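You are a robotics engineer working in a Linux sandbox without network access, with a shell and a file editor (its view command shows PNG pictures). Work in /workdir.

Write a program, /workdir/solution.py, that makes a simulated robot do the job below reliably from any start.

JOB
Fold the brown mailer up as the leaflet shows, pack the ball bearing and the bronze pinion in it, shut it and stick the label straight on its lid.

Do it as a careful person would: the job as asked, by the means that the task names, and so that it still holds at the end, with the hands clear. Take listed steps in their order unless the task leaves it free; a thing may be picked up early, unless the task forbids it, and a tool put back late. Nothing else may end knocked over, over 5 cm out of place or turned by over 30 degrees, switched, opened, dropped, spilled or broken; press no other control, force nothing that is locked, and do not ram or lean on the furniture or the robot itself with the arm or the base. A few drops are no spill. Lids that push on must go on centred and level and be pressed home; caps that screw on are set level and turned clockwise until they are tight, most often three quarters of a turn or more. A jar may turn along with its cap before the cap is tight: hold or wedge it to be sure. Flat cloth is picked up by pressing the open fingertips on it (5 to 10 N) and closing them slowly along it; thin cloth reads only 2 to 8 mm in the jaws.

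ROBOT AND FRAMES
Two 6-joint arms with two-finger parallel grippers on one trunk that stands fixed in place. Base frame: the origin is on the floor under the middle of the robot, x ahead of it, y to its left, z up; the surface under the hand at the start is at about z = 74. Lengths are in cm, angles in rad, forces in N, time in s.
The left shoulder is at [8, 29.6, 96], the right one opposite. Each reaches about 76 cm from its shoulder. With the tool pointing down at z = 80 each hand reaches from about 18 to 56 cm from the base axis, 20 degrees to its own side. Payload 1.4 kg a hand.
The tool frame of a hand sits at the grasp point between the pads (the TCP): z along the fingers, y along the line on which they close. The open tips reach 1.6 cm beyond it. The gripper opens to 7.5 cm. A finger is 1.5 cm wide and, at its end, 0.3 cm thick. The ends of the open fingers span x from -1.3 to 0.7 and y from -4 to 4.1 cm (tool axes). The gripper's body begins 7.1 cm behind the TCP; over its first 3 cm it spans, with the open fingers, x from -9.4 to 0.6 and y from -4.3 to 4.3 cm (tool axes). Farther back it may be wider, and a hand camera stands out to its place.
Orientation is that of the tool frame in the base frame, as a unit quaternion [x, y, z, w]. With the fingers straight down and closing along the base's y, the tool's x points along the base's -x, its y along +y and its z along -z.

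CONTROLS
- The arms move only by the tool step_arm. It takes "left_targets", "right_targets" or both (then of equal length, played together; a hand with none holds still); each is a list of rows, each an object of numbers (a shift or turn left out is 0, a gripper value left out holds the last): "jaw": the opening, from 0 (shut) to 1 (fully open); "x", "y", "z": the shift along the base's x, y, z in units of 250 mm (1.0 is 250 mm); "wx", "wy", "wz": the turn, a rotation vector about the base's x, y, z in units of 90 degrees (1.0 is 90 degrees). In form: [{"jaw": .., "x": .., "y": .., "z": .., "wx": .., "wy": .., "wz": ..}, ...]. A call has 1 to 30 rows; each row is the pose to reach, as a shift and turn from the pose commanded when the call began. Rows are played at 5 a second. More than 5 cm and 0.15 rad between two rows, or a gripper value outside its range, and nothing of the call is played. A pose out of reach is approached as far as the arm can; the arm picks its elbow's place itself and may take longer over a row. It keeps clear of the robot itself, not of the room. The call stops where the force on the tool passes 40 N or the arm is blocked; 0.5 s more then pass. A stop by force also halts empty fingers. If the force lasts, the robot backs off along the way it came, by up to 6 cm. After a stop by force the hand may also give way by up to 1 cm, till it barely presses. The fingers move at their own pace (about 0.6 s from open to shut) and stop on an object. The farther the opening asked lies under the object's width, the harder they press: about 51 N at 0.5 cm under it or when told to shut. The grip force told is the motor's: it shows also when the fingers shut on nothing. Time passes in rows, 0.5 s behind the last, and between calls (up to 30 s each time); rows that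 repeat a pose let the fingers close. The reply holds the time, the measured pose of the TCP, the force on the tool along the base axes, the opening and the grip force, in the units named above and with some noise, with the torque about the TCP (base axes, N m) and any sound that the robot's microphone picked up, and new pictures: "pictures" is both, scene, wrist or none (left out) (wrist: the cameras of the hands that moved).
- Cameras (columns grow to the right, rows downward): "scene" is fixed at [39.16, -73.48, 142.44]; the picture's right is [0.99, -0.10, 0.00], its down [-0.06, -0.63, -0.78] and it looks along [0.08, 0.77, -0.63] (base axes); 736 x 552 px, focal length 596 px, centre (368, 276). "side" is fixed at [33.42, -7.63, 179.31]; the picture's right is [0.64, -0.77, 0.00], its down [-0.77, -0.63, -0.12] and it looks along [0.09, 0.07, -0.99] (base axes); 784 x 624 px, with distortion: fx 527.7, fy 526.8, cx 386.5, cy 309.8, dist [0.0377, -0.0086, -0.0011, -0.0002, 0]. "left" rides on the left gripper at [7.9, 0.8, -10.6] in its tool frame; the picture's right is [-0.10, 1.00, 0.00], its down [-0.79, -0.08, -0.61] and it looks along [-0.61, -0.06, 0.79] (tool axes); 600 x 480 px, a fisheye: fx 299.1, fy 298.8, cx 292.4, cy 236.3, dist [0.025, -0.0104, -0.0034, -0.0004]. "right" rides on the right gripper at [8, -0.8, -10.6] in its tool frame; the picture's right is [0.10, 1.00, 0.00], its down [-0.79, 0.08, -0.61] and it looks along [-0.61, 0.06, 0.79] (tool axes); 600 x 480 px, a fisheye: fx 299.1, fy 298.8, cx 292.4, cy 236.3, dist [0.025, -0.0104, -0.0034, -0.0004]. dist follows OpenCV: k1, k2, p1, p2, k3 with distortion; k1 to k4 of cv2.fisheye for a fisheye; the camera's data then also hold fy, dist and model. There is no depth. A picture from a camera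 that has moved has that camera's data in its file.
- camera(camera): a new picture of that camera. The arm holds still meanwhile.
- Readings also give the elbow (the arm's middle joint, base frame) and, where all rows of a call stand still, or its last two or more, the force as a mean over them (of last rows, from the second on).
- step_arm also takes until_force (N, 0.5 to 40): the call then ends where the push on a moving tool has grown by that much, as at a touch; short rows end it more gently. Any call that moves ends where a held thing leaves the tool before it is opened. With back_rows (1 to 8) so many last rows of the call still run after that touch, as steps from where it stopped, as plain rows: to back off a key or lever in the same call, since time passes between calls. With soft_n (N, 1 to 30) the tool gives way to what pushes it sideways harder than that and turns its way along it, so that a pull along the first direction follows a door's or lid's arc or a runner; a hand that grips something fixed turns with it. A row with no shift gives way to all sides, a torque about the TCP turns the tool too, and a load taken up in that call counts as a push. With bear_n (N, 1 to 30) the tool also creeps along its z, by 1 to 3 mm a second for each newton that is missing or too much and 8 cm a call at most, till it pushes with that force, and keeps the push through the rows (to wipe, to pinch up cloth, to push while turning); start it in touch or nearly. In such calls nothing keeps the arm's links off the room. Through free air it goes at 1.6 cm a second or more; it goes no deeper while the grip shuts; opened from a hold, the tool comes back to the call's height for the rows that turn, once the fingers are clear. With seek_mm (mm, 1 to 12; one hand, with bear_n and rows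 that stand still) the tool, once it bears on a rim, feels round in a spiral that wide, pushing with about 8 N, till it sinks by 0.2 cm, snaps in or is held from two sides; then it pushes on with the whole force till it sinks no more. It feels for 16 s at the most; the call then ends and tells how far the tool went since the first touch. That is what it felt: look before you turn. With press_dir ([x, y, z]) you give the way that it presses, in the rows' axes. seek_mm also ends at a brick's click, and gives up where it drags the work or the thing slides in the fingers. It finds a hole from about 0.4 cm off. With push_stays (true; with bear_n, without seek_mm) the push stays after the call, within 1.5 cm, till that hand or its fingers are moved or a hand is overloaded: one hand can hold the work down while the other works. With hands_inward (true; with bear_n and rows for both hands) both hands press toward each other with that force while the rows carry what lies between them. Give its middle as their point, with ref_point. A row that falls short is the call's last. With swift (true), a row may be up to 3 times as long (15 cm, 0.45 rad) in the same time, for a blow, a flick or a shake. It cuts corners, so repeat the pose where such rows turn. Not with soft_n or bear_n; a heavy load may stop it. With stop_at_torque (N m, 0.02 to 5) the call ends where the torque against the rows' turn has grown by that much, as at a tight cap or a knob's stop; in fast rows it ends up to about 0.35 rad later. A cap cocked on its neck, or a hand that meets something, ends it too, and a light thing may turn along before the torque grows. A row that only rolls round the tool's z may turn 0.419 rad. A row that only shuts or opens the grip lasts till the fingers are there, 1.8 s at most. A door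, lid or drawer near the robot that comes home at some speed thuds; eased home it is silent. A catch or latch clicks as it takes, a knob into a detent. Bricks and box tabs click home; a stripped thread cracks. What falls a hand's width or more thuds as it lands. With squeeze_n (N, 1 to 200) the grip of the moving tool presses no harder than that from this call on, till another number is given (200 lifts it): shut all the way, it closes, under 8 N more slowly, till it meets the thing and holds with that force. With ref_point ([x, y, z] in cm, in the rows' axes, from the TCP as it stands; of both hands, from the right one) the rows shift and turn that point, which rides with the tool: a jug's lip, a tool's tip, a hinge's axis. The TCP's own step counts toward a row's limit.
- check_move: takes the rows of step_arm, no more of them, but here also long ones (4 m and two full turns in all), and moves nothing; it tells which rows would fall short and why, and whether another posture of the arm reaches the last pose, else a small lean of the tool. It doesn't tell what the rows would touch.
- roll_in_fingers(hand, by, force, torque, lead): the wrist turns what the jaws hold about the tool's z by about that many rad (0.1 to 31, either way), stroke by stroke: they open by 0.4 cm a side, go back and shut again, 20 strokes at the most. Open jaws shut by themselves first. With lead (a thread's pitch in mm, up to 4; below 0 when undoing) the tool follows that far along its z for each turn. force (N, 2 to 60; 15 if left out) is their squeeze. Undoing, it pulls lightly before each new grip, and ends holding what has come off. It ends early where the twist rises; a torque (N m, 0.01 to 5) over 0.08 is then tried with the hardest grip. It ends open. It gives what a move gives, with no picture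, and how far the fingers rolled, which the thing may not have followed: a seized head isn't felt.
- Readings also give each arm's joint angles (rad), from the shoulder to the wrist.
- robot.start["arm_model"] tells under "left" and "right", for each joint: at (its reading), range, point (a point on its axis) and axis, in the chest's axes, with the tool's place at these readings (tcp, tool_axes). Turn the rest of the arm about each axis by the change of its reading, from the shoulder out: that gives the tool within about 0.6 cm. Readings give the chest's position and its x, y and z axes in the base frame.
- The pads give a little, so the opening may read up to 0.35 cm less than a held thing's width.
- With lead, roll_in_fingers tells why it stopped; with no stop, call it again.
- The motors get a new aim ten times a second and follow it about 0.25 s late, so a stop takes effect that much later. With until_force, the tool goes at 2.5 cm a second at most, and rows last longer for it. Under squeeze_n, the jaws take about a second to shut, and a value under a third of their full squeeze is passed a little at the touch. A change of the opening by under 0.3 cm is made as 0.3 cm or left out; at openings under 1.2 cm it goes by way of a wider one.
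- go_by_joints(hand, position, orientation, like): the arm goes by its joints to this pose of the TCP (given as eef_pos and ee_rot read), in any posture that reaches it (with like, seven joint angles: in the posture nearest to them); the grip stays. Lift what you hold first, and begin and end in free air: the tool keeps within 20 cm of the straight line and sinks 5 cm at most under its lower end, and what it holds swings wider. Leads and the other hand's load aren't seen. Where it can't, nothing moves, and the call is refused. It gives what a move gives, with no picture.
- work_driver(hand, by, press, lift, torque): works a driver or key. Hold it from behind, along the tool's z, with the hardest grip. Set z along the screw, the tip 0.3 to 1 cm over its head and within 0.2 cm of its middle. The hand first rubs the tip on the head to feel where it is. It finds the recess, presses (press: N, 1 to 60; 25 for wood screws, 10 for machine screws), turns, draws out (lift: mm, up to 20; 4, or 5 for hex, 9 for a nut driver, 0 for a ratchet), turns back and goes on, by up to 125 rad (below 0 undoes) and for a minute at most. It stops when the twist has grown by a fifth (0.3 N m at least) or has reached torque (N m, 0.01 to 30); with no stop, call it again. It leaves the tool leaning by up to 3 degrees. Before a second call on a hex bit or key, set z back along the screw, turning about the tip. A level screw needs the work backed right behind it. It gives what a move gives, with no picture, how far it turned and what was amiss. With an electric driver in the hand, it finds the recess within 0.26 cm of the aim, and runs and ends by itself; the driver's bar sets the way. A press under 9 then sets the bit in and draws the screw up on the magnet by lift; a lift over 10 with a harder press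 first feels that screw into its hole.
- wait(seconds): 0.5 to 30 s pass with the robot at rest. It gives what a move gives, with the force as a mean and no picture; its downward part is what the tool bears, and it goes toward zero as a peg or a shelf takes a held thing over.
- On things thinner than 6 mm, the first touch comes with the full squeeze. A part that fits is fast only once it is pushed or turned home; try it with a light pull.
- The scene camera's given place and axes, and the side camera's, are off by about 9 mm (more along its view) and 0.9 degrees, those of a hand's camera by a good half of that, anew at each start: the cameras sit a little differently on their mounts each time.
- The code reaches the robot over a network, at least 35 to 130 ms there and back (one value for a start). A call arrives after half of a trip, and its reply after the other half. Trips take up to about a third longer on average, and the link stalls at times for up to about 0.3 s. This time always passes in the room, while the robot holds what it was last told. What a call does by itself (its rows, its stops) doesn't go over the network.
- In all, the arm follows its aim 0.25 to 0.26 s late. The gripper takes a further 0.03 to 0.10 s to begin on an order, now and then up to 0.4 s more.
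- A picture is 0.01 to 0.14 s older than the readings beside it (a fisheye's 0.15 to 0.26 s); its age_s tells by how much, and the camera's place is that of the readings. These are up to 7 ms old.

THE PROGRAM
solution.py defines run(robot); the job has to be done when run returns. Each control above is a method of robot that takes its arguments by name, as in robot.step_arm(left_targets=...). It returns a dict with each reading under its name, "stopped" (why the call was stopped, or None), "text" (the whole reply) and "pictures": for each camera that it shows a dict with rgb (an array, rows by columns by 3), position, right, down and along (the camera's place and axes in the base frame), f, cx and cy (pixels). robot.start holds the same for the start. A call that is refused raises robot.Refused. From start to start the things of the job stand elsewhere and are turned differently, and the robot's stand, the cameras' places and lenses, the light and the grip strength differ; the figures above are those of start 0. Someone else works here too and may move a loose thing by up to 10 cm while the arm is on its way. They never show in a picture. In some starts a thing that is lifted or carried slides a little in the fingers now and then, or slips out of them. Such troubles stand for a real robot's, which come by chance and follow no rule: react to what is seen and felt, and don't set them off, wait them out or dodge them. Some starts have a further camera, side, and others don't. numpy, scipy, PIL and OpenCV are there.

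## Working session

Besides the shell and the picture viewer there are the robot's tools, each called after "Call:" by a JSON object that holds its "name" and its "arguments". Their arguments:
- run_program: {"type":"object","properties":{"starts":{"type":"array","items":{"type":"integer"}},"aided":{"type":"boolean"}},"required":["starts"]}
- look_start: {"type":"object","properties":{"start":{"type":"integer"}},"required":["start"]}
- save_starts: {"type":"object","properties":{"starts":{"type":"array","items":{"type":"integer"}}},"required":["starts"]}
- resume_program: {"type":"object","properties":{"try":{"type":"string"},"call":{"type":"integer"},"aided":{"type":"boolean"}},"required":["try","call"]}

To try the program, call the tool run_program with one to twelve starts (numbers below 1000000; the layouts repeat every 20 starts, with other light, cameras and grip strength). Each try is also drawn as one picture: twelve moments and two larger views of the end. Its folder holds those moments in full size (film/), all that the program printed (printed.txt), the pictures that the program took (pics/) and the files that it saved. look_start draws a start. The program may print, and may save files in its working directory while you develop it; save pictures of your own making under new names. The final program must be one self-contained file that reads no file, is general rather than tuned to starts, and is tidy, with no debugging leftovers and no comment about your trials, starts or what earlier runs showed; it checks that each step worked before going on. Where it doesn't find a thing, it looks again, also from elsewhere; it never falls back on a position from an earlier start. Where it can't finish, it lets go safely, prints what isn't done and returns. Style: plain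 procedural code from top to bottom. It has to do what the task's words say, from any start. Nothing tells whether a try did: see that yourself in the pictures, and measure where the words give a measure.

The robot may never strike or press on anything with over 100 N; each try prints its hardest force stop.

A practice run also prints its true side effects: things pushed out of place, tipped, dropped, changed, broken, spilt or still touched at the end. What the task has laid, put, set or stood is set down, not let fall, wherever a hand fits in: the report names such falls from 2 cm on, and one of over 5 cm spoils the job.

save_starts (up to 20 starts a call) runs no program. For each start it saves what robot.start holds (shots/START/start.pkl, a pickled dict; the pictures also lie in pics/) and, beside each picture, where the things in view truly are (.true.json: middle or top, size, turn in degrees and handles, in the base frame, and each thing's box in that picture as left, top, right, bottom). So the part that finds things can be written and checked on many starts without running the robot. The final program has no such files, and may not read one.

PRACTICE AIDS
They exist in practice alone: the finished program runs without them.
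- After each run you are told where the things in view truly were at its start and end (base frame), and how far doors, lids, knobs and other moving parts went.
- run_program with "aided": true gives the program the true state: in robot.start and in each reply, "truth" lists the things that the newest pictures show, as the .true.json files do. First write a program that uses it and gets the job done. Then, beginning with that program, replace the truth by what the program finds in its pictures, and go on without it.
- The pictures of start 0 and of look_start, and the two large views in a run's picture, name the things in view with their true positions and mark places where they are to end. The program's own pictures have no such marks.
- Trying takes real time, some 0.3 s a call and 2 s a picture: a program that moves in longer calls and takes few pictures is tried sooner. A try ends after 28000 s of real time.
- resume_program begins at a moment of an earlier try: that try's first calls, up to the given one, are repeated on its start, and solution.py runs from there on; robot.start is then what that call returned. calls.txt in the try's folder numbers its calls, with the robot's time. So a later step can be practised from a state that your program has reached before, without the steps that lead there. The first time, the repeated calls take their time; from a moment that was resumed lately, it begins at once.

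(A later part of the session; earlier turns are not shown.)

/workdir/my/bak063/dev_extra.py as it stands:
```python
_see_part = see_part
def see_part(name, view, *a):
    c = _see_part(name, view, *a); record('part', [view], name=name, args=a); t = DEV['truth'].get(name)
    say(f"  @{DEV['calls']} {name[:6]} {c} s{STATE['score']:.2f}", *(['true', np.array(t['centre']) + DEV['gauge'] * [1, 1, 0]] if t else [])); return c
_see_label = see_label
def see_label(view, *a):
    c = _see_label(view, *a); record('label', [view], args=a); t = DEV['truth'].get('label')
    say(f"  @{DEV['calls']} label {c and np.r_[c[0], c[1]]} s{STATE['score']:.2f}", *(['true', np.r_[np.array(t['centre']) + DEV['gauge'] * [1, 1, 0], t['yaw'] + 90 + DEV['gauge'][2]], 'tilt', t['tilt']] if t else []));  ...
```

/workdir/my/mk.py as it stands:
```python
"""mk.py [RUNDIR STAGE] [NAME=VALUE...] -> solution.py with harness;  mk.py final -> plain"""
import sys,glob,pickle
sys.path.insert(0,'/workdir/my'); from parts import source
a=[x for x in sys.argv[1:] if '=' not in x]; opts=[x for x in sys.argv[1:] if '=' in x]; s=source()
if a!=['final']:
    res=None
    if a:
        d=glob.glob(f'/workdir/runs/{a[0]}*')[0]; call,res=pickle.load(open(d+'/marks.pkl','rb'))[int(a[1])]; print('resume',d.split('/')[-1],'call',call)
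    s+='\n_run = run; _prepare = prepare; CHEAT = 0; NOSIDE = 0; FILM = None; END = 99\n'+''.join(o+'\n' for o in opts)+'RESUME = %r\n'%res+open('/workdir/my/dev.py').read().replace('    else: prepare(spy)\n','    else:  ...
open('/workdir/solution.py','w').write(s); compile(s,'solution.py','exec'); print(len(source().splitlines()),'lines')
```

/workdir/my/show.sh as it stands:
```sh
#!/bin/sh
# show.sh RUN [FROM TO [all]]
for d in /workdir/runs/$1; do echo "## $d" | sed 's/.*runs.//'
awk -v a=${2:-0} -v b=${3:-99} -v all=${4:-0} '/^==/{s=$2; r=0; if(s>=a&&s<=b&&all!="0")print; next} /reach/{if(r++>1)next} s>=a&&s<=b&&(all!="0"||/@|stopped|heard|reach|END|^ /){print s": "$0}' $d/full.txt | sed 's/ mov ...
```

Call:
{"name": "run_program", "arguments": {"starts": [18,0,3,24,25,27,33,36], "aided": true}}

```text
start 18: the program ran to its end; ended at 647 s after 434 calls; force stops 0; side effects: none; picture: runs/077_start18/film.png
truly, at the start (base frame, cm): brown mailer middle [43.3, 1.1, 74.1], turned -100.0 degrees; ball bearing middle [45.6, 35.0, 76.0], turned -89.0 degrees; brown mailer inside top [43.7, 1.0, 74.3], turned -100.0 degrees; bronze pinion middle [55.6, 35.1, 76.0], turned -89.0 degrees; label middle [45.2, -34.4, 81.5], turned -72.0 degrees; brown mailer left front ear middle [36.6, 14.1, 74.1], turned to -0.0 degrees (shut 90.0, open 0.0); brown mailer left wall top middle [46.0, 16.7, 74.1], turned to 0.0 degrees (shut 90.0, open 0.0); brown mailer left inner wall middle [46.5, 20.0, 74.1], turned to 0.0 degrees (shut 90.0, open 0.0); brown mailer left outer wall middle [45.4, 13.3, 74.1], turned to -0.0 degrees (shut 90.0, open 0.0); brown mailer right front ear middle [32.6, -8.8, 74.1], turned to -0.0 degrees (shut 90.0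, open 0.0); brown mailer front wall middle [34.5, 2.6, 74.1], turned to 0.0 degrees (shut 90.0, open 0.0); brown mailer right outer wall middle [41.2, -11.1, 74.1], turned to -0.0 degrees (shut 90.0, open 0.0); brown mailer right wall top middle [40.6, -14.4, 74.1], turned to 0.0 degrees (shut 90.0, open 0.0); brown mailer left back ear middle [53.9, 11.1, 74.1], turned to 0.0 degrees (shut 90.0, open 0.0); brown mailer right inner wall middle [40.0, -17.7, 74.1], turned to 0.0 degrees (shut 90.0, open 0.0); parts board middle [50.6, 35.0, 74.6], turned -89.0 degrees
truly, at the end (base frame, cm): brown mailer middle [43.8, 0.4, 74.1], turned -76.0 degrees; brown mailer inside top [44.2, 0.5, 74.3], turned -76.0 degrees; label middle [44.2, -2.0, 80.2], turned -77.0 degrees; brown mailer right wall top middle [46.0, -8.3, 80.3], turned to 89.2 degrees (shut 90.0, open 0.0); brown mailer right front ear middle [42.8, -9.1, 77.1], turned to 89.5 degrees (shut 90.0, open 0.0); brown mailer right outer wall middle [46.1, -8.7, 77.2], turned to 89.5 degrees (shut 90.0, open 0.0); brown mailer right lid wing middle [45.8, -7.4, 77.8], turned to 92.5 degrees (shut 90.0, open 0.0); brown mailer right inner wall middle [45.9, -8.0, 77.3], turned to 90.1 degrees (shut 90.0, open 0.0); label feeder middle [49.5, -33.0, 77.7], turned -72.0 degrees; brown mailer lid middle [43.9, 0.4, 80.0], turned to 91.1 degrees (shut 90.0, open 0.0); brown mailer front wall middle [38.1, -1.0, 77.2], turned to 89.2 degrees (shut 90.0, open 0.0); brown mailer tuck flap middle [38.4, -1.0, 77.1], turned to 88.5 degrees (shut 90.0, open 0.0); parts board middle [50.6, 35.0, 74.6], turned -89.0 degrees; brown mailer left wall top middle [41.7, 9.2, 80.2], turned to 91.0 degrees (shut 90.0, open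 0.0); brown mailer left outer wall middle [41.6, 9.5, 77.2], turned to 89.6 degrees (shut 90.0, open 0.0); brown mailer back wall middle [49.5, 1.8, 77.2], turned to 91.2 degrees (shut 90.0, open 0.0)
truly, parts that move: brown mailer left front ear turns from 90 (shut) to 0 (open) degrees: -0 at the start, -78.6 to 164.7 on the way, 89.5 at the end; brown mailer left wall top turns from 90 (shut) to 0 (open) degrees: 0 at the start, 0 to 96.6 on the way, 91 at the end; brown mailer left inner wall turns from 90 (shut) to 0 (open) degrees: 0 at the start, 0 to 109.2 on the way, 88.4 at the end; brown mailer left outer wall turns from 90 (shut) to 0 (open) degrees: -0 at the start, -0 to 90.4 on the way, 89.6 at the end; brown mailer right front ear turns from 90 (shut) to 0 (open) degrees: -0 at the start, -78.6 to 162.3 on the way, 89.5 at the end; brown mailer front wall turns from 90 (shut) to 0 (open) degrees: 0 at the start, 0 to 161.4 on the way, 89.2 at the end; brown mailer right outer wall turns from 90 (shut) to 0 (open) degrees: -0 at the start, -0.3 to 90.4 on the way, 89.5 at the end; brown mailer right wall top turns from 90 (shut) to 0 (open) degrees: 0 at the start, -0.2 to 98.8 on the way, 89.2 at the end

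start 0: the program ran to its end; ended at 615 s after 411 calls; force stops 0; side effects: none; picture: runs/077_start0/film.png
truly, at the start (base frame, cm): brown mailer middle [42.1, 3.9, 74.1], turned -119.0 degrees; ball bearing middle [45.0, 33.3, 76.0], turned -90.0 degrees; brown mailer inside top [42.4, 3.7, 74.3], turned -119.0 degrees; bronze pinion middle [55.0, 33.3, 76.0], turned -90.0 degrees; label middle [47.6, -33.5, 81.5], turned -54.0 degrees; brown mailer right wall top middle [34.5, -9.9, 74.1], turned to 0.0 degrees (shut 90.0, open 0.0); brown mailer right outer wall middle [36.1, -7.0, 74.1], turned to -0.0 degrees (shut 90.0, open 0.0); brown mailer right inner wall middle [32.8, -12.8, 74.1], turned to 0.0 degrees (shut 90.0, open 0.0); brown mailer right front ear middle [28.7, -2.0, 74.1], turned to -0.0 degrees (shut 90.0, open 0.0); brown mailer right back ear middle [44.2, -10.5, 74.1], turned to 0.0 degrees (shut 90.0, open 0.0); brown mailer left front ear middle [40.0, 18.3, 74.1], turned to -0.0 degrees (shut 90.0, open 0.0); brown mailer front wall middle [34.3, 8.2, 74.1], turned to 0.0 degrees (shut 90.0, open 0.0); brown mailer back wall middle [49.9, -0.4, 74.1], turned to -0.0 degrees (shut 90.0, open 0.0); brown mailer right lid wing middle [52.7, -13.9, 74.1], turned to 0.0 degrees (shut 90.0, open 0.0); brown mailer left outer wall middle [48.1, 14.8, 74.1], turned to -0.0 degrees (shut 90.0, open 0.0); brown mailer left wall top middle [49.7, 17.7, 74.1], turned to 0.0 degrees (shut 90.0, open 0.0)
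truly, at the end (base frame, cm): brown mailer middle [43.2, 1.6, 74.1], turned -75.0 degrees; ball bearing middle [44.2, 4.9, 75.1], turned -80.0 degrees; brown mailer inside top [43.6, 1.7, 74.3], turned -75.0 degrees; bronze pinion middle [41.2, -0.2, 75.1], turned -80.0 degrees; label middle [43.4, -0.6, 80.2], turned -76.0 degrees; brown mailer right wall top middle [45.5, -7.1, 80.3], turned to 90.1 degrees (shut 90.0, open 0.0); brown mailer right front ear middle [42.2, -8.0, 77.1], turned to 89.5 degrees (shut 90.0, open 0.0); brown mailer right outer wall middle [45.5, -7.5, 77.2], turned to 89.6 degrees (shut 90.0, open 0.0); brown mailer right lid wing middle [45.3, -6.3, 77.8], turned to 91.7 degrees (shut 90.0, open 0.0); brown mailer right inner wall middle [45.4, -6.8, 77.2], turned to 89.2 degrees (shut 90.0, open 0.0); label feeder middle [51.2, -30.8, 77.7], turned -54.0 degrees; brown mailer right back ear middle [48.6, -6.3, 77.0], turned to 89.5 degrees (shut 90.0, open 0.0); brown mailer lid middle [43.2, 1.6, 80.0], turned to 91.1 degrees (shut 90.0, open 0.0); brown mailer front wall middle [37.4, 0.1, 77.2], turned to 89.2 degrees (shut 90.0, open 0.0); brown mailer tuck flap middle [37.7, 0.2, 77.1], turned to 88.5 degrees (shut 90.0, open 0.0); parts board middle [50.1, 33.1, 74.6], turned -89.0 degrees
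truly, parts that move: brown mailer right wall top turns from 90 (shut) to 0 (open) degrees: 0 at the start, -0.2 to 98.2 on the way, 90.1 at the end; brown mailer right outer wall turns from 90 (shut) to 0 (open) degrees: -0 at the start, -0.3 to 90.4 on the way, 89.6 at the end; brown mailer right inner wall turns from 90 (shut) to 0 (open) degrees: 0 at the start, 0 to 106.6 on the way, 89.2 at the end; brown mailer right front ear turns from 90 (shut) to 0 (open) degrees: -0 at the start, -76.9 to 163.4 on the way, 89.5 at the end; brown mailer right back ear turns from 90 (shut) to 0 (open) degrees: 0 at the start, -33.1 to 166.8 on the way, 89.5 at the end; brown mailer left front ear turns from 90 (shut) to 0 (open) degrees: -0 at the start, -76.9 to 163.9 on the way, 89.5 at the end; brown mailer front wall turns from 90 (shut) to 0 (open) degrees: 0 at the start, 0 to 161 on the way, 89.2 at the end; brown mailer back wall turns from 90 (shut) to 0 (open) degrees: -0 at the start, -0 to 151 on the way, 91.2 at the end

start 3: the program ran to its end; ended at 602 s after 400 calls; force stops 0; side effects: none; picture: runs/077_start3/film.png
truly, at the start (base frame, cm): brown mailer middle [43.8, 1.8, 74.1], turned -108.0 degrees; ball bearing middle [46.0, 36.0, 76.0], turned -94.0 degrees; brown mailer inside top [44.2, 1.7, 74.3], turned -108.0 degrees; bronze pinion middle [56.0, 35.4, 76.0], turned -94.0 degrees; label middle [49.0, -29.0, 81.5], turned -105.0 degrees; brown mailer right front ear middle [31.9, -6.5, 74.1], turned to -0.0 degrees (shut 90.0, open 0.0); brown mailer right wall top middle [39.0, -13.2, 74.1], turned to 0.0 degrees (shut 90.0, open 0.0); brown mailer right outer wall middle [40.0, -10.0, 74.1], turned to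 -0.0 degrees (shut 90.0, open 0.0); brown mailer right inner wall middle [38.0, -16.4, 74.1], turned to 0.0 degrees (shut 90.0, open 0.0); brown mailer front wall middle [35.3, 4.5, 74.1], turned to 0.0 degrees (shut 90.0, open 0.0); brown mailer right back ear middle [48.6, -12.0, 74.1], turned to 0.0 degrees (shut 90.0, open 0.0); brown mailer back wall middle [52.4, -0.9, 74.1], turned to -0.0 degrees (shut 90.0, open 0.0); brown mailer right lid wing middle [57.6, -13.6, 74.1], turned to 0.0 degrees (shut 90.0, open 0.0); brown mailer left front ear middle [39.0, 15.6, 74.1], turned to -0.0 degrees (shut 90.0, open 0.0); label feeder middle [53.3, -30.2, 77.7], turned -105.0 degrees; brown mailer left outer wall middle [47.6, 13.6, 74.1], turned to -0.0 degrees (shut 90.0, open 0.0)
truly, at the end (base frame, cm): brown mailer middle [42.0, 3.6, 74.1], turned -90.0 degrees; ball bearing middle [43.4, 6.5, 75.1], turned -104.0 degrees; brown mailer inside top [42.4, 3.6, 74.3], turned -90.0 degrees; label middle [41.8, 1.4, 80.2], turned -91.0 degrees; brown mailer right wall top middle [42.0, -5.4, 80.3], turned to 90.4 degrees (shut 90.0, open 0.0); brown mailer right front ear middle [38.6, -5.4, 77.1], turned to 89.5 degrees (shut 90.0, open 0.0); brown mailer right outer wall middle [42.0, -5.7, 77.2], turned to 89.6 degrees (shut 90.0, open 0.0); brown mailer right lid wing middle [42.0, -4.5, 77.8], turned to 91.6 degrees (shut 90.0, open 0.0); brown mailer right inner wall middle [42.0, -5.0, 77.2], turned to 89.0 degrees (shut 90.0, open 0.0); brown mailer right back ear middle [45.2, -5.4, 77.0], turned to 89.5 degrees (shut 90.0, open 0.0); brown mailer lid middle [42.0, 3.6, 80.0], turned to 91.1 degrees (shut 90.0, open 0.0); brown mailer left wall top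 middle [42.1, 12.6, 80.2], turned to 91.3 degrees (shut 90.0, open 0.0); brown mailer front wall middle [36.1, 3.6, 77.2], turned to 89.2 degrees (shut 90.0, open 0.0); brown mailer tuck flap middle [36.4, 3.6, 77.1], turned to 88.5 degrees (shut 90.0, open 0.0); brown mailer left front ear middle [38.7, 12.6, 77.1], turned to 89.5 degrees (shut 90.0, open 0.0); brown mailer left outer wall middle [42.1, 13.0, 77.2], turned to 89.6 degrees (shut 90.0, open 0.0)
truly, parts that move: brown mailer right front ear turns from 90 (shut) to 0 (open) degrees: -0 at the start, -78.8 to 163.2 on the way, 89.5 at the end; brown mailer right wall top turns from 90 (shut) to 0 (open) degrees: 0 at the start, -0.2 to 99.4 on the way, 90.4 at the end; brown mailer right outer wall turns from 90 (shut) to 0 (open) degrees: -0 at the start, -0.2 to 90.4 on the way, 89.6 at the end; brown mailer right inner wall turns from 90 (shut) to 0 (open) degrees: 0 at the start, 0 to 108.6 on the way, 89 at the end; brown mailer front wall turns from 90 (shut) to 0 (open) degrees: 0 at the start, 0 to 161.4 on the way, 89.2 at the end; brown mailer right back ear turns from 90 (shut) to 0 (open) degrees: 0 at the start, -28.6 to 165.9 on the way, 89.5 at the end; brown mailer back wall turns from 90 (shut) to 0 (open) degrees: -0 at the start, -0 to 149.7 on the way, 91.2 at the end; brown mailer right lid wing turns from 90 (shut) to 0 (open) degrees: 0 at the start, 0 to 172 on the way, 91.6 at the end

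start 24: the program ran to its end; ended at 599 s after 400 calls; force stops 0; side effects: none; picture: runs/077_start24/film.png
truly, at the start (base frame, cm): brown mailer middle [43.9, 2.4, 74.1], turned -102.0 degrees; ball bearing middle [44.1, 35.2, 76.0], turned -93.0 degrees; brown mailer inside top [44.3, 2.4, 74.3], turned -102.0 degrees; bronze pinion middle [54.1, 34.7, 76.0], turned -93.0 degrees; label middle [47.6, -32.0, 81.5], turned -91.0 degrees; brown mailer right front ear middle [33.0, -7.2, 74.1], turned to -0.0 degrees (shut 90.0, open 0.0); brown mailer front wall middle [35.2, 4.2, 74.1], turned to 0.0 degrees (shut 90.0, open 0.0); brown mailer right outer wall middle [41.4, -9.7, 74.1], turned to -0.0 degrees (shut 90.0, open 0.0); brown mailer right wall top middle [40.8, -13.0, 74.1], turned to 0.0 degrees (shut 90.0, open 0.0); brown mailer right inner wall middle [40.1, -16.3, 74.1], turned to 0.0 degrees (shut 90.0, open 0.0); brown mailer right back ear middle [50.2, -10.7, 74.1], turned to 0.0 degrees (shut 90.0, open 0.0); parts board middle [49.1, 34.9, 74.6], turned -93.0 degrees; brown mailer left front ear middle [37.7, 15.6, 74.1], turned to -0.0 degrees (shut 90.0, open 0.0); brown mailer back wall middle [52.7, 0.6, 74.1], turned to -0.0 degrees (shut 90.0, open 0.0); brown mailer left outer wall middle [46.4, 14.6, 74.1], turned to -0.0 degrees (shut 90.0, open 0.0); brown mailer left wall top middle [47.1, 17.9, 74.1], turned to 0.0 degrees (shut 90.0, open 0.0)
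truly, at the end (base frame, cm): brown mailer middle [42.7, 3.9, 74.1], turned -91.0 degrees; ball bearing middle [44.1, 6.7, 75.1], turned -102.0 degrees; brown mailer inside top [43.1, 3.9, 74.3], turned -91.0 degrees; bronze pinion middle [40.5, 2.3, 75.1], turned -100.0 degrees; label middle [42.3, 1.8, 80.2], turned -90.0 degrees; brown mailer right wall top middle [42.5, -5.1, 80.3], turned to 90.0 degrees (shut 90.0, open 0.0); brown mailer right front ear middle [39.2, -5.0, 77.1], turned to 89.5 degrees (shut 90.0, open 0.0); brown mailer right outer wall middle [42.5, -5.4, 77.2], turned to 89.5 degrees (shut 90.0, open 0.0); brown mailer right lid wing middle [42.5, -4.2, 77.8], turned to 93.2 degrees (shut 90.0, open 0.0); brown mailer right inner wall middle [42.5, -4.7, 77.3], turned to 89.3 degrees (shut 90.0, open 0.0); brown mailer right back ear middle [45.7, -5.2, 77.0], turned to 89.5 degrees (shut 90.0, open 0.0); brown mailer left wall top middle [42.8, 12.9, 80.2], turned to 93.2 degrees (shut 90.0, open 0.0); brown mailer lid middle [42.7, 3.9, 80.0], turned to 91.1 degrees (shut 90.0, open 0.0); brown mailer front wall middle [36.7, 4.0, 77.2], turned to 89.2 degrees (shut 90.0, open 0.0); brown mailer tuck flap middle [37.0, 4.0, 77.1], turned to 88.5 degrees (shut 90.0, open 0.0); parts board middle [49.1, 35.0, 74.6], turned -92.0 degrees
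truly, parts that move: brown mailer right front ear turns from 90 (shut) to 0 (open) degrees: -0 at the start, -77.7 to 161.9 on the way, 89.5 at the end; brown mailer front wall turns from 90 (shut) to 0 (open) degrees: 0 at the start, 0 to 161.1 on the way, 89.2 at the end; brown mailer right outer wall turns from 90 (shut) to 0 (open) degrees: -0 at the start, -0.2 to 90.1 on the way, 89.5 at the end; brown mailer right wall top turns from 90 (shut) to 0 (open) degrees: 0 at the start, -0.2 to 98.6 on the way, 90 at the end; brown mailer right inner wall turns from 90 (shut) to 0 (open) degrees: 0 at the start, 0 to 106.2 on the way, 89.3 at the end; brown mailer right back ear turns from 90 (shut) to 0 (open) degrees: 0 at the start, -28 to 166 on the way, 89.5 at the end; brown mailer left front ear turns from 90 (shut) to 0 (open) degrees: -0 at the start, -77.7 to 164.2 on the way, 89.5 at the end; brown mailer back wall turns from 90 (shut) to 0 (open) degrees: -0 at the start, -0 to 149.6 on the way, 91.2 at the end

start 25: the program ran to its end; ended at 605 s after 422 calls; force stops 0; side effects: none; picture: runs/077_start25/film.png
truly, at the start (base frame, cm): brown mailer middle [42.1, 0.1, 74.1], turned -71.0 degrees; ball bearing middle [45.1, 34.5, 76.0], turned -90.0 degrees; brown mailer inside top [42.5, 0.2, 74.3], turned -71.0 degrees; bronze pinion middle [55.1, 34.4, 76.0], turned -90.0 degrees; label middle [48.8, -28.5, 81.5], turned -112.0 degrees; brown mailer left inner wall middle [35.9, 18.1, 74.1], turned to 0.0 degrees (shut 90.0, open 0.0); brown mailer left wall top middle [37.0, 15.0, 74.1], turned to 0.0 degrees (shut 90.0, open 0.0); brown mailer left outer wall middle [38.1, 11.8, 74.1], turned to -0.0 degrees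 (shut 90.0, open 0.0); brown mailer left front ear middle [30.0, 8.2, 74.1], turned to -0.0 degrees (shut 90.0, open 0.0); brown mailer left back ear middle [46.7, 13.9, 74.1], turned to 0.0 degrees (shut 90.0, open 0.0); brown mailer front wall middle [33.7, -2.8, 74.1], turned to 0.0 degrees (shut 90.0, open 0.0); brown mailer left lid wing middle [55.6, 15.7, 74.1], turned to 0.0 degrees (shut 90.0, open 0.0); brown mailer back wall middle [50.6, 3.0, 74.1], turned to -0.0 degrees (shut 90.0, open 0.0); parts board middle [50.1, 34.4, 74.6], turned -90.0 degrees; label feeder middle [53.0, -30.2, 77.7], turned -112.0 degrees; brown mailer lid middle [58.9, 5.8, 74.1], turned to -0.0 degrees (shut 90.0, open 0.0)
truly, at the end (base frame, cm): label middle [40.7, 0.7, 80.2], turned -90.0 degrees; brown mailer right wall top middle [41.0, -6.1, 80.3], turned to 89.8 degrees (shut 90.0, open 0.0); brown mailer right outer wall middle [41.0, -6.4, 77.2], turned to 89.5 degrees (shut 90.0, open 0.0); brown mailer right lid wing middle [41.0, -5.2, 77.8], turned to 91.8 degrees (shut 90.0, open 0.0); brown mailer right inner wall middle [41.0, -5.7, 77.3], turned to 89.5 degrees (shut 90.0, open 0.0); brown mailer lid middle [41.1, 2.9, 80.0], turned to 91.1 degrees (shut 90.0, open 0.0); brown mailer left wall top middle [41.1, 12.0, 80.2], turned to 93.5 degrees (shut 90.0, open 0.0); brown mailer front wall middle [35.1, 3.0, 77.2], turned to 89.2 degrees (shut 90.0, open 0.0); brown mailer tuck flap middle [35.4, 3.0, 77.1], turned to 88.5 degrees (shut 90.0, open 0.0); brown mailer left outer wall middle [41.1, 12.3, 77.2], turned to 89.6 degrees (shut 90.0, open 0.0); parts board middle [50.1, 34.5, 74.6], turned -90.0 degrees; brown mailer left inner wall middle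 [41.1, 11.6, 77.2], turned to 85.8 degrees (shut 90.0, open 0.0); brown mailer left lid wing middle [41.1, 11.1, 77.8], turned to 92.3 degrees (shut 90.0, open 0.0); label feeder middle [53.0, -30.2, 77.7], turned -113.0 degrees; brown mailer back wall middle [46.9, 2.9, 77.2], turned to 91.2 degrees (shut 90.0, open 0.0)
truly, parts that move: brown mailer left inner wall turns from 90 (shut) to 0 (open) degrees: 0 at the start, 0 to 109.2 on the way, 85.8 at the end; brown mailer left wall top turns from 90 (shut) to 0 (open) degrees: 0 at the start, 0 to 98.3 on the way, 93.5 at the end; brown mailer left outer wall turns from 90 (shut) to 0 (open) degrees: -0 at the start, -0 to 90.4 on the way, 89.6 at the end; brown mailer left front ear turns from 90 (shut) to 0 (open) degrees: -0 at the start, -74.7 to 162.4 on the way, 89.5 at the end; brown mailer left back ear turns from 90 (shut) to 0 (open) degrees: 0 at the start, -33.2 to 172 on the way, 89.6 at the end; brown mailer front wall turns from 90 (shut) to 0 (open) degrees: 0 at the start, 0 to 160.5 on the way, 89.2 at the end; brown mailer left lid wing turns from 90 (shut) to 0 (open) degrees: 0 at the start, -0.2 to 172 on the way, 92.3 at the end; brown mailer back wall turns from 90 (shut) to 0 (open) degrees: -0 at the start, -0 to 151 on the way, 91.2 at the end

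start 27: the program ran to its end; ended at 701 s after 462 calls; force stops 0; side effects: none; picture: runs/077_start27/film.png
truly, at the start (base frame, cm): brown mailer middle [44.5, 2.5, 74.1], turned -85.0 degrees; ball bearing middle [45.0, 35.5, 76.0], turned -90.0 degrees; brown mailer inside top [44.9, 2.6, 74.3], turned -85.0 degrees; bronze pinion middle [55.0, 35.5, 76.0], turned -90.0 degrees; label middle [50.0, -26.7, 81.5], turned -120.0 degrees; brown mailer right front ear middle [36.8, -9.8, 74.1], turned to -0.0 degrees (shut 90.0, open 0.0); brown mailer front wall middle [35.6, 1.7, 74.1], turned to 0.0 degrees (shut 90.0, open 0.0); brown mailer right outer wall middle [45.7, -9.8, 74.1], turned to -0.0 degrees (shut 90.0, open 0.0); brown mailer left front ear middle [34.6, 13.3, 74.1], turned to -0.0 degrees (shut 90.0, open 0.0); brown mailer right wall top middle [46.0, -13.2, 74.1], turned to 0.0 degrees (shut 90.0, open 0.0); brown mailer right inner wall middle [46.3, -16.5, 74.1], turned to 0.0 degrees (shut 90.0, open 0.0); brown mailer left outer wall middle [43.3, 14.9, 74.1], turned to -0.0 degrees (shut 90.0, open 0.0); brown mailer right back ear middle [54.4, -8.2, 74.1], turned to 0.0 degrees (shut 90.0, open 0.0); brown mailer back wall middle [53.4, 3.4, 74.1], turned to -0.0 degrees (shut 90.0, open 0.0); brown mailer left wall top middle [43.0, 18.3, 74.1], turned to 0.0 degrees (shut 90.0, open 0.0); brown mailer left inner wall middle [42.7, 21.6, 74.1], turned to 0.0 degrees (shut 90.0, open 0.0)
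truly, at the end (base frame, cm): label middle [41.8, 0.8, 80.2], turned -92.0 degrees; brown mailer right wall top middle [41.7, -6.1, 80.3], turned to 89.8 degrees (shut 90.0, open 0.0); brown mailer right outer wall middle [41.7, -6.4, 77.2], turned to 89.5 degrees (shut 90.0, open 0.0); brown mailer right lid wing middle [41.8, -5.2, 77.8], turned to 92.0 degrees (shut 90.0, open 0.0); brown mailer right inner wall middle [41.7, -5.7, 77.3], turned to 89.5 degrees (shut 90.0, open 0.0); brown mailer lid middle [42.2, 2.9, 80.0], turned to 91.1 degrees (shut 90.0, open 0.0); brown mailer left wall top middle [42.7, 11.9, 80.2], turned to 93.1 degrees (shut 90.0, open 0.0); brown mailer front wall middle [36.3, 3.2, 77.2], turned to 89.2 degrees (shut 90.0, open 0.0); brown mailer tuck flap middle [36.6, 3.2, 77.1], turned to 88.5 degrees (shut 90.0, open 0.0); parts board middle [50.0, 35.4, 74.6], turned -90.0 degrees; brown mailer left outer wall middle [42.7, 12.3, 77.2], turned to 89.6 degrees (shut 90.0, open 0.0); brown mailer left inner wall middle [42.6, 11.6, 77.2], turned to 86.2 degrees (shut 90.0, open 0.0); brown mailer left lid wing middle [42.6, 11.0, 77.8], turned to 93.1 degrees (shut 90.0, open 0.0); label feeder middle [53.9, -29.0, 77.7], turned -120.0 degrees; brown mailer back wall middle [48.0, 2.6, 77.2], turned to 91.2 degrees (shut 90.0, open 0.0)
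truly, parts that move: brown mailer right front ear turns from 90 (shut) to 0 (open) degrees: -0 at the start, -77.9 to 162.3 on the way, 89.5 at the end; brown mailer front wall turns from 90 (shut) to 0 (open) degrees: 0 at the start, 0 to 161.2 on the way, 89.2 at the end; brown mailer right outer wall turns from 90 (shut) to 0 (open) degrees: -0 at the start, -0.2 to 90.4 on the way, 89.5 at the end; brown mailer left front ear turns from 90 (shut) to 0 (open) degrees: -0 at the start, -77.9 to 162.8 on the way, 89.5 at the end; brown mailer right wall top turns from 90 (shut) to 0 (open) degrees: 0 at the start, -0.2 to 99.4 on the way, 89.8 at the end; brown mailer right inner wall turns from 90 (shut) to 0 (open) degrees: 0 at the start, 0 to 107.5 on the way, 89.5 at the end; brown mailer left outer wall turns from 90 (shut) to 0 (open) degrees: -0 at the start, -0 to 90.4 on the way, 89.6 at the end; brown mailer right back ear turns from 90 (shut) to 0 (open) degrees: 0 at the start, -26.7 to 165.4 on the way, 89.5 at the end
Could not fold the wings: the jaws did not get both wings flat on the lid.
Could not fold the wings: the jaws did not get both wings flat on the lid.

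start 33: the program ran to its end; ended at 638 s after 434 calls; force stops 0; side effects: none; picture: runs/077_start33/film.png
truly, at the start (base frame, cm): brown mailer middle [42.6, 0.7, 74.1], turned -76.0 degrees; ball bearing middle [45.3, 34.1, 76.0], turned -91.0 degrees; brown mailer inside top [43.0, 0.8, 74.3], turned -76.0 degrees; bronze pinion middle [55.3, 34.0, 76.0], turned -91.0 degrees; label middle [43.4, -33.5, 81.5], turned -83.0 degrees; brown mailer front wall middle [34.0, -1.5, 74.1], turned to 0.0 degrees (shut 90.0, open 0.0); brown mailer right front ear middle [36.9, -12.7, 74.1], turned to -0.0 degrees (shut 90.0, open 0.0); brown mailer left front ear middle [31.2, 9.8, 74.1], turned to -0.0 degrees (shut 90.0, open 0.0); brown mailer right outer wall middle [45.7, -11.3, 74.1], turned to -0.0 degrees (shut 90.0, open 0.0); brown mailer right wall top middle [46.5, -14.6, 74.1], turned to 0.0 degrees (shut 90.0, open 0.0); brown mailer right inner wall middle [47.3, -17.8, 74.1], turned to 0.0 degrees (shut 90.0, open 0.0); brown mailer left outer wall middle [39.6, 12.7, 74.1], turned to -0.0 degrees (shut 90.0, open 0.0); parts board middle [50.3, 34.0, 74.6], turned -91.0 degrees; brown mailer right back ear middle [54.0, -8.4, 74.1], turned to 0.0 degrees (shut 90.0, open 0.0); brown mailer back wall middle [51.3, 2.9, 74.1], turned to -0.0 degrees (shut 90.0, open 0.0); brown mailer left wall top middle [38.7, 16.0, 74.1], turned to 0.0 degrees (shut 90.0, open 0.0)
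truly, at the end (base frame, cm): brown mailer middle [43.2, 0.4, 74.1], turned -78.0 degrees; brown mailer inside top [43.6, 0.5, 74.3], turned -78.0 degrees; label middle [43.3, -1.9, 80.2], turned -78.0 degrees; brown mailer right wall top middle [45.1, -8.4, 80.3], turned to 89.6 degrees (shut 90.0, open 0.0); brown mailer right front ear middle [41.9, -9.1, 77.1], turned to 89.5 degrees (shut 90.0, open 0.0); brown mailer right outer wall middle [45.2, -8.8, 77.2], turned to 89.5 degrees (shut 90.0, open 0.0); brown mailer right lid wing middle [44.9, -7.6, 77.8], turned to 91.9 degrees (shut 90.0, open 0.0); brown mailer right inner wall middle [45.0, -8.1, 77.3], turned to 89.8 degrees (shut 90.0, open 0.0); label feeder middle [47.9, -32.9, 77.7], turned -83.0 degrees; brown mailer lid middle [43.2, 0.4, 80.0], turned to 91.1 degrees (shut 90.0, open 0.0); brown mailer front wall middle [37.4, -0.9, 77.2], turned to 89.2 degrees (shut 90.0, open 0.0); brown mailer tuck flap middle [37.7, -0.8, 77.1], turned to 88.5 degrees (shut 90.0, open 0.0); parts board middle [50.3, 34.1, 74.6], turned -90.0 degrees; brown mailer left wall top middle [41.3, 9.2, 80.3], turned to 89.3 degrees (shut 90.0, open 0.0); brown mailer back wall middle [48.9, 1.6, 77.2], turned to 91.2 degrees (shut 90.0, open 0.0); brown mailer left outer wall middle [41.2, 9.5, 77.2], turned to 89.5 degrees (shut 90.0, open 0.0)
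truly, parts that move: brown mailer front wall turns from 90 (shut) to 0 (open) degrees: 0 at the start, 0 to 161.4 on the way, 89.2 at the end; brown mailer right front ear turns from 90 (shut) to 0 (open) degrees: -0 at the start, -78.6 to 163 on the way, 89.5 at the end; brown mailer left front ear turns from 90 (shut) to 0 (open) degrees: -0 at the start, -78.6 to 162.2 on the way, 89.5 at the end; brown mailer right outer wall turns from 90 (shut) to 0 (open) degrees: -0 at the start, -0.2 to 90.4 on the way, 89.5 at the end; brown mailer right wall top turns from 90 (shut) to 0 (open) degrees: 0 at the start, -0.3 to 99.2 on the way, 89.6 at the end; brown mailer right inner wall turns from 90 (shut) to 0 (open) degrees: 0 at the start, 0 to 105.9 on the way, 89.8 at the end; brown mailer left outer wall turns from 90 (shut) to 0 (open) degrees: -0 at the start, -0 to 90.4 on the way, 89.5 at the end; brown mailer right back ear turns from 90 (shut) to 0 (open) degrees: 0 at the start, -29.4 to 166.3 on the way, 89.5 at the end

start 36: the program ran to its end; ended at 647 s after 450 calls; force stops 1, the hardest at 40 N; side effects: none; picture: runs/077_start36/film.png
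truly, at the start (base frame, cm): brown mailer middle [42.6, 3.3, 74.1], turned -94.0 degrees; ball bearing middle [45.0, 33.8, 76.0], turned -92.0 degrees; brown mailer inside top [43.0, 3.3, 74.3], turned -94.0 degrees; bronze pinion middle [55.0, 33.5, 76.0], turned -92.0 degrees; label middle [47.9, -30.0, 81.5], turned -58.0 degrees; brown mailer left inner wall middle [43.9, 22.4, 74.1], turned to 0.0 degrees (shut 90.0, open 0.0); brown mailer left front ear middle [34.6, 15.5, 74.1], turned to -0.0 degrees (shut 90.0, open 0.0); brown mailer left wall top middle [43.7, 19.0, 74.1], turned to 0.0 degrees (shut 90.0, open 0.0); brown mailer left outer wall middle [43.4, 15.7, 74.1], turned to -0.0 degrees (shut 90.0, open 0.0); parts board middle [50.0, 33.7, 74.6], turned -92.0 degrees; brown mailer right front ear middle [33.0, -7.7, 74.1], turned to -0.0 degrees (shut 90.0, open 0.0); brown mailer left back ear middle [52.2, 14.3, 74.1], turned to 0.0 degrees (shut 90.0, open 0.0); brown mailer front wall middle [33.7, 3.9, 74.1], turned to 0.0 degrees (shut 90.0, open 0.0); brown mailer right outer wall middle [41.8, -9.1, 74.1], turned to -0.0 degrees (shut 90.0, open 0.0); brown mailer right wall top middle [41.5, -12.5, 74.1], turned to 0.0 degrees (shut 90.0, open 0.0); brown mailer right inner wall middle [41.3, -15.8, 74.1], turned to 0.0 degrees (shut 90.0, open 0.0)
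truly, at the end (base frame, cm): brown mailer middle [43.1, 1.0, 74.1], turned -79.0 degrees; brown mailer inside top [43.5, 1.0, 74.3], turned -79.0 degrees; label middle [43.3, -1.5, 80.2], turned -78.0 degrees; brown mailer right wall top middle [44.9, -7.9, 80.3], turned to 90.2 degrees (shut 90.0, open 0.0); brown mailer right front ear middle [41.6, -8.5, 77.1], turned to 89.5 degrees (shut 90.0, open 0.0); brown mailer right outer wall middle [44.9, -8.2, 77.2], turned to 89.6 degrees (shut 90.0, open 0.0); label feeder middle [51.7, -27.7, 77.7], turned -58.0 degrees; brown mailer right lid wing middle [44.7, -7.0, 77.8], turned to 93.2 degrees (shut 90.0, open 0.0); brown mailer right inner wall middle [44.8, -7.5, 77.2], turned to 89.1 degrees (shut 90.0, open 0.0); brown mailer lid middle [43.1, 1.0, 80.0], turned to 91.1 degrees (shut 90.0, open 0.0); brown mailer front wall middle [37.3, -0.2, 77.2], turned to 89.2 degrees (shut 90.0, open 0.0); brown mailer tuck flap middle [37.6, -0.2, 77.1], turned to 88.5 degrees (shut 90.0, open 0.0); parts board middle [50.0, 33.7, 74.6], turned -92.0 degrees; brown mailer left wall top middle [41.3, 9.8, 80.3], turned to 86.7 degrees (shut 90.0, open 0.0); brown mailer left outer wall middle [41.3, 10.1, 77.2], turned to 89.6 degrees (shut 90.0, open 0.0); brown mailer back wall middle [48.8, 2.1, 77.2], turned to 91.2 degrees (shut 90.0, open 0.0)
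truly, parts that move: brown mailer left inner wall turns from 90 (shut) to 0 (open) degrees: 0 at the start, 0 to 109.7 on the way, 92.7 at the end; brown mailer left front ear turns from 90 (shut) to 0 (open) degrees: -0 at the start, -77.1 to 161.4 on the way, 89.5 at the end; brown mailer left wall top turns from 90 (shut) to 0 (open) degrees: 0 at the start, 0 to 90.2 on the way, 86.7 at the end; brown mailer left outer wall turns from 90 (shut) to 0 (open) degrees: -0 at the start, -0 to 90.4 on the way, 89.6 at the end; brown mailer right front ear turns from 90 (shut) to 0 (open) degrees: -0 at the start, -77.1 to 160.8 on the way, 89.5 at the end; brown mailer left back ear turns from 90 (shut) to 0 (open) degrees: 0 at the start, -30 to 169.6 on the way, 89.5 at the end; brown mailer front wall turns from 90 (shut) to 0 (open) degrees: 0 at the start, 0 to 161 on the way, 89.2 at the end; brown mailer right outer wall turns from 90 (shut) to 0 (open) degrees: -0 at the start, -0.3 to 90.4 on the way, 89.6 at the end
```

```bash
cd /workdir/my; mkdir -p v077 && cp p*.py v077/; grep -v "^sf" ../runs/077_start27/full.txt | awk '/^== 13/{p=1} /^== 14/{p=0} p' | cut -c1-190; sh show.sh '077_start36' 0 17 | grep -v gains | cut -c1-150 | head -60
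```

```text
== 13 fold the wings @ 354
355 l F[2 2 0] w4.64 g0 r F[ 3 -2  0] w4.6 g0
356 l F[-2  4  0] w2.66 g0 r F[-3 -4  0] w2.66 g0
357 l F[-2  1 -1] w0.0 g40 r F[-2 -1  0] w0.0 g39
358 l F[-4 -1 -1] w4.26 g0 r F[0 1 0] w4.29 g0
359 l F[3 0 1] w0.0 g36 r F[1 0 1] w0.0 g39
  FAILED RuntimeError('the jaws did not get both wings flat on the lid')
360 l F[1 1 1] w1.1 g0
361 l F[-1  0 -1] w7.49 g0
362 r F[2 0 0] w1.1 g0
363 r F[-2  0 -2] w7.49 g0
  @367 box [38.5  3.6  0.9] moved [-2.7 -0.1  0.3] n672 ERR [-0.  -0.   0.1] [38.6  3.6  0.8] t0 lw=44 | liw:89/94
== 13 fold the wings @ 367
368 l F[-1  5  1] w0.0 g39 r F[-2 -5  2] w0.0 g35
369 l F[-3  3  2] w0.0 g40 r F[-4 -4  1] w0.0 g35
370 l F[-1 -2 -2] w0.0 g39 r F[ 1  1 -2] w0.0 g34
  @374 box [40.4  3.5 -0.1] moved [-0.6 -0.  -0.1] n514 ERR [-0.  -0.1 -0.9] [40.4  3.6  0.8] t0  | liw:89/94
375 l F[3 3 0] w4.6 g0 r F[ 2 -3 -1] w4.6 g0
376 l F[-3  3  0] w2.66 g0 r F[-4 -2  0] w2.66 g0
377 l F[-2  0  0] w0.0 g40 r F[-3  0  0] w0.0 g39
378 l F[-3  0  0] w4.33 g0 r F[ 3  0 -1] w4.29 g0
379 l F[3 1 0] w0.0 g39 r F[2 0 0] w0.0 g39
  FAILED RuntimeError('the jaws did not get both wings flat on the lid')
380 l F[2 0 0] w1.1 g0
381 l F[-3  0 -2] w7.49 g0
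382 r F[1 0 1] w1.1 g0
383 r F[-3 -1 -2] w7.49 g0
  @387 box [37.7  3.7  1.4] moved [-2.6  0.2  1.5] n673 ERR [-0.  -0.  -0.3] [37.8  3.7  1.8] t0  | lwt:90/86 liw:89/94
== 13 fold the wings @ 387
388 l F[-2  6  2] w0.0 g35 r F[-3 -6  1] w0.0 g39
389 l F[-2  5  1] w0.0 g34 r F[-2 -4  2] w0.0 g39
390 l F[-1 -1 -2] w0.0 g34 r F[-1  0 -2] w0.0 g39
  @394 box [41.   3.4 -3. ] moved [-0.  -0.1 -3. ] n538 ERR [-0.  -0.  -0.7] [41.   3.4 -2.2] t0  | lwt:90/85 liw:89/94
395 l F[1 2 0] w4.56 g0 r F[ 1 -3  0] w4.6 g0
396 l F[-2  3  0] w2.7 g0 r F[-4 -3  0] w2.66 g0
397 l F[-4  4  2] w0.46 g52 r F[-3 -3  2] w0.61 g26
398 l F[-3  0  1] w4.29 g0 r F[-1  0 -1] w4.26 g0
399 l F[2 1 0] w0.0 g38 r F[2 0 0] w0.0 g36
  @403 box [41.1  3.1 -1.9] moved [ 0.1 -0.2  1.1] n607 ERR [ 0.  -0.1 -0.7] [41.1  3.2 -1.2] t0 lw=93 rw=92 | liw:89/94
077_start36
0: sf l0.1 @resolved r0.2 @resolved
1: @108 box [42.2 3.3 -3.7] n671 ERR [-0. -0. 0.] [42.2 3.3 -3.7] t0 | 
1: 110 l F[-1 0 0] w0.0 g0 r F[-2 1 1] w0.0 g46 stopped: stopped in row 8 (left hand): the force on the tool passed its limit at 40 N (the readings ar
1: @117 box [39.9 4.7 -0.3] n212 ERR [0.1 0.1 0.4] [39.8 4.7 -0.7] t9 | 
1: @125 box [39. 4.8 -0.8] n486 ERR [-0.1 0. -0. ] [39.1 4.8 -0.7] t0 | 
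1: @133 box [36.6 3.9 -0.5] n529 ERR [-0.1 0. 0.2] [36.7 3.9 -0.7] t0 | 
1: sf l0.2 @resolved r0.4
1: sf l0.4 r0.4 @resolved
1: @143 box [36.6 4. -0.6] n358 ERR [-0.3 0.1 0.1] [36.9 4. -0.7] t14 BA=14 | BA:0/14
2: @155 box [36.7 3.9 -0.6] n417 ERR [-0.1 -0.1 0.1] [36.9 4. -0.7] t16 lfe=-38 rfe=-38 FR=88 | BA:-0/16 FR:98/88
3: @168 box [36.6 4. -0.5] n607 ERR [-0.1 0. 0.2] [36.7 4. -0.7] t0 lbe=-15 rbe=-15 BA=150 | BA:86/150
4: @187 box [36.5 3.9 -1.4] n612 ERR [-0. 0.1 -0.7] [36.6 3.9 -0.7] t0 lfe=86 lbe=87 BA=70 | 
5: @206 box [36.3 4. -0.1] n567 ERR [-0. 0. -0.3] [36.3 4. 0.3] t0 rfe=85 rbe=86 BA=66 | 
6: @223 box [36.1 3.9 -0.4] n475 ERR [-0. 0. 0.3] [36.1 3.9 -0.7] t0 rfe=89 rbe=89 BA=84 | BA:85/84
6: @233 box [37. 2.3 2.3] n474 ERR [-0. -0. -0.] [37.1 2.4 2.3] t0 liw=6 lfe=88 lwt=6 low=78 rfe=94 rbe=93 | BA:84/84 low:84/78
7: @241 box [37.3 3. 0.8] n373 ERR [-0.1 -0.1 -0.5] [37.4 3.1 1.3] t0 liw=110 lwt=71 low=90 rfe=91 lbe=90 | lwt:75/71 liw:105/110
7: 246 l F[-1 -1 14] w0.96 g5 heard: click, click
7: @255 box [37.7 3.4 -1.9] n345 ERR [-0.1 -0. -0.2] [37.8 3.5 -1.7] t0 liw=90 lwt=89 rfe=87 rbe=88 | 
7: @261 box [37.8 3.4 -1.9] n601 ERR [ 0. -0. -0.2] [37.8 3.5 -1.7] t0 | 
8: @268 box [37.8 3.7 -1.6] n515 ERR [-0.1 -0. 0.1] [37.9 3.8 -1.7] t0 BA=88 | 
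8: @278 box [38.2 11. 0.5] n378 ERR [-0. -0.1 -0.8] [38.3 11.1 1.3] t0 row=82 rwt=6 riw=6 | row:87/82
9: @286 box [38.4 10.9 0.6] n341 ERR [-0. -0.1 -0.7] [38.4 11. 1.3] t0 rfe=90 row=90 rwt=75 riw=105 | 
9: 288 r F[-1 -1 1] w1.44 g0 heard: click, click
9: @300 box [38.5 10.6 0.8] n325 ERR [-0. -0. -0.5] [38.5 10.7 1.3] t0 rwt=91 riw=88 | 
9: @310 box [40.8 3.3 -0.8] n674 ERR [ 0.1 0. -0. ] [40.8 3.3 -0.7] t0 liw=93 lwt=86 | 
10: @312 ball b None s0.03 true [44.6 33.8 76. ]
10: @314 ball b [44.4 33.8 76. ] s0.95 true [44.6 33.8 76. ]
10: @318 box [40.8 3.3 -0.7] n639 ERR [0. 0. 0.] [40.8 3.3 -0.7] t0 | 
10: @320 ball b [44.4 33.6 76. ] s0.90 true [44.6 33.8 76. ]
10: @332 ball b [41.6 6.1 76. ] s0.88 true [42.5 6.2 75.1]
10: @336 box [40.8 3.2 -0.7] n519 ERR [-0.1 0.1 -0. ] [40.9 3.2 -0.7] t0 | 
11: @338 bronze None s0.17 true [54.6 33.5 76. ]
11: @340 bronze [54.5 33.5 76. ] s0.90 true [54.6 33.5 76. ]
11: @344 box [40.8 3.3 -0.7] n634 ERR [-0. 0.1 -0. ] [40.9 3.2 -0.7] t0 | 
11: @346 bronze [54.6 33.8 76. ] s0.86 true [54.6 33.5 76. ]
11: @358 bronze [38.1 2. 76. ] s0.76 true [38.8 1.9 75.1]
11: @362 box [40.8 3.2 -0.7] n527 ERR [-0.1 0.1 0. ] [40.9 3.2 -0.7] t0 | 
12: @371 box [41.3 3.1 0.3] n486 ERR [0. 0. 0.] [41.3 3.1 0.3] t0 lw=41 rw=42 | 
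13: @380 box [41.6 3.6 -1.1] n566 ERR [ 0.1 -0. -0.4] [41.5 3.7 -0.7] t0 BA=90 lw=93 rw=93 | 
14: @390 box [41.4 3.7 -0.9] n627 ERR [-0.1 0. -0.2] [41.5 3.7 -0.7] t0 LI=-6 TU=72 | LI:-7/-6 lw:97/93
15: @402 box [41.7 3.7 -1.3] n726 ERR [ 0. -0. -0.6] [41.7 3.7 -0.7] t0 LI=91 TU=88 | LI:86/91
16: @405 label [ 47.5 -30. 81.5 32.3] s0.93 true [ 47.5 -30. 81.5 32.3] tilt 0
16: @413 box [42.8 1. 11.9] n613 ERR [-0. -0. -0.4] [42.8 1. 12.3] t0 | 
16: @416 label [ 47.5 -30. 81.5 32.3] s0.93 true [ 47.5 -30. 81.5 32.3] tilt 0
16: @418 label [ 47.5 -30. 81.5 31.9] s0.84 true [ 47.5 -30. 81.5 32.3] tilt 0
17: @427 box [42.8 1. 11.7] n455 ERR [ 0. 0. -0.6] [42.8 1. 12.3] t0 | 
17: @427 held [ 2.6 -0.2 -1.5] s1.51 tip [40.6 -1.9 85.2] az 11.9 true [42.8 -1.6 83.9 11.3] tilt 33
17: @449 box [42.7 1. 11.6] n474 ERR [0. 0. 0.3] [42.7 1. 11.3] t0 | 
17: @449 label [42.9 -1.5 80.2 10.8] s0.84 true [42.9 -1.5 80.2 12.3] tilt 2 inbox [-0.3 -2.5 6.2] -0.8
17: END [42.7 1. 11.3] t0 
```

```bash
cd /workdir/my && python3 mk.py 077_start27 13 'FILM=(13,13,1)' END=14
```

```text
resume 077_start27 call 354
1370 lines
```

Call:
{"name": "resume_program", "arguments": {"try": "077_start27", "call": 354, "aided": true}}

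```text
start 27: the program ran to its end; ended at 551 s after 35 calls; force stops 0; side effects: none; picture: runs/078_start27/film.png
truly, at the start (base frame, cm): brown mailer middle [44.5, 2.5, 74.1], turned -85.0 degrees; ball bearing middle [45.0, 35.5, 76.0], turned -90.0 degrees; brown mailer inside top [44.9, 2.6, 74.3], turned -85.0 degrees; bronze pinion middle [55.0, 35.5, 76.0], turned -90.0 degrees; label middle [50.0, -26.7, 81.5], turned -120.0 degrees; brown mailer right front ear middle [36.8, -9.8, 74.1], turned to -0.0 degrees (shut 90.0, open 0.0); brown mailer front wall middle [35.6, 1.7, 74.1], turned to 0.0 degrees (shut 90.0, open 0.0); brown mailer right outer wall middle [45.7, -9.8, 74.1], turned to -0.0 degrees (shut 90.0, open 0.0); brown mailer left front ear middle [34.6, 13.3, 74.1], turned to -0.0 degrees (shut 90.0, open 0.0); brown mailer right wall top middle [46.0, -13.2, 74.1], turned to 0.0 degrees (shut 90.0, open 0.0); brown mailer right inner wall middle [46.3, -16.5, 74.1], turned to 0.0 degrees (shut 90.0, open 0.0); brown mailer left outer wall middle [43.3, 14.9, 74.1], turned to -0.0 degrees (shut 90.0, open 0.0); brown mailer right back ear middle [54.4, -8.2, 74.1], turned to 0.0 degrees (shut 90.0, open 0.0); brown mailer back wall middle [53.4, 3.4, 74.1], turned to -0.0 degrees (shut 90.0, open 0.0); brown mailer left wall top middle [43.0, 18.3, 74.1], turned to 0.0 degrees (shut 90.0, open 0.0); brown mailer left inner wall middle [42.7, 21.6, 74.1], turned to 0.0 degrees (shut 90.0, open 0.0)
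truly, at the end (base frame, cm): brown mailer middle [42.5, 3.4, 74.1], turned -89.0 degrees; ball bearing middle [43.9, 6.4, 75.1], turned -99.0 degrees; brown mailer inside top [42.9, 3.4, 74.3], turned -89.0 degrees; bronze pinion middle [40.3, 1.9, 75.1], turned -97.0 degrees; label middle [50.0, -26.7, 81.5], turned -120.0 degrees; brown mailer left lid wing middle [46.2, 11.4, 86.2], turned to 96.2 degrees (shut 90.0, open 0.0); brown mailer right lid wing middle [46.4, -4.5, 86.2], turned to 96.0 degrees (shut 90.0, open 0.0); brown mailer left wall top middle [42.4, 12.4, 80.3], turned to 85.6 degrees (shut 90.0, open 0.0); brown mailer right wall top middle [42.6, -5.6, 80.3], turned to 90.0 degrees (shut 90.0, open 0.0); brown mailer left outer wall middle [42.3, 12.7, 77.2], turned to 89.6 degrees (shut 90.0, open 0.0); brown mailer right outer wall middle [42.6, -6.0, 77.2], turned to 89.5 degrees (shut 90.0, open 0.0); brown mailer left inner wall middle [42.4, 12.0, 77.3], turned to 93.7 degrees (shut 90.0, open 0.0); brown mailer left back ear middle [45.7, 12.4, 77.1], turned to 89.5 degrees (shut 90.0, open 0.0); brown mailer right inner wall middle [42.6, -5.3, 77.3], turned to 89.3 degrees (shut 90.0, open 0.0); brown mailer right front ear middle [39.3, -5.7, 77.1], turned to 89.5 degrees (shut 90.0, open 0.0); brown mailer tuck flap middle [48.8, 3.5, 94.4], turned to 0.0 degrees (shut 90.0, open 0.0)
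truly, parts that move: brown mailer right front ear turns from 90 (shut) to 0 (open) degrees: -0 at the start, -77.9 to 162.3 on the way, 89.5 at the end; brown mailer front wall turns from 90 (shut) to 0 (open) degrees: 0 at the start, 0 to 161.2 on the way, 89.3 at the end; brown mailer right outer wall turns from 90 (shut) to 0 (open) degrees: -0 at the start, -0.2 to 90.4 on the way, 89.5 at the end; brown mailer left front ear turns from 90 (shut) to 0 (open) degrees: -0 at the start, -77.9 to 162.8 on the way, 89.5 at the end; brown mailer right wall top turns from 90 (shut) to 0 (open) degrees: 0 at the start, -0.2 to 99.4 on the way, 90 at the end; brown mailer right inner wall turns from 90 (shut) to 0 (open) degrees: 0 at the start, 0 to 107.5 on the way, 89.3 at the end; brown mailer left outer wall turns from 90 (shut) to 0 (open) degrees: -0 at the start, -0 to 90.4 on the way, 89.6 at the end; brown mailer right back ear turns from 90 (shut) to 0 (open) degrees: 0 at the start, -26.7 to 165.4 on the way, 89.5 at the end
```

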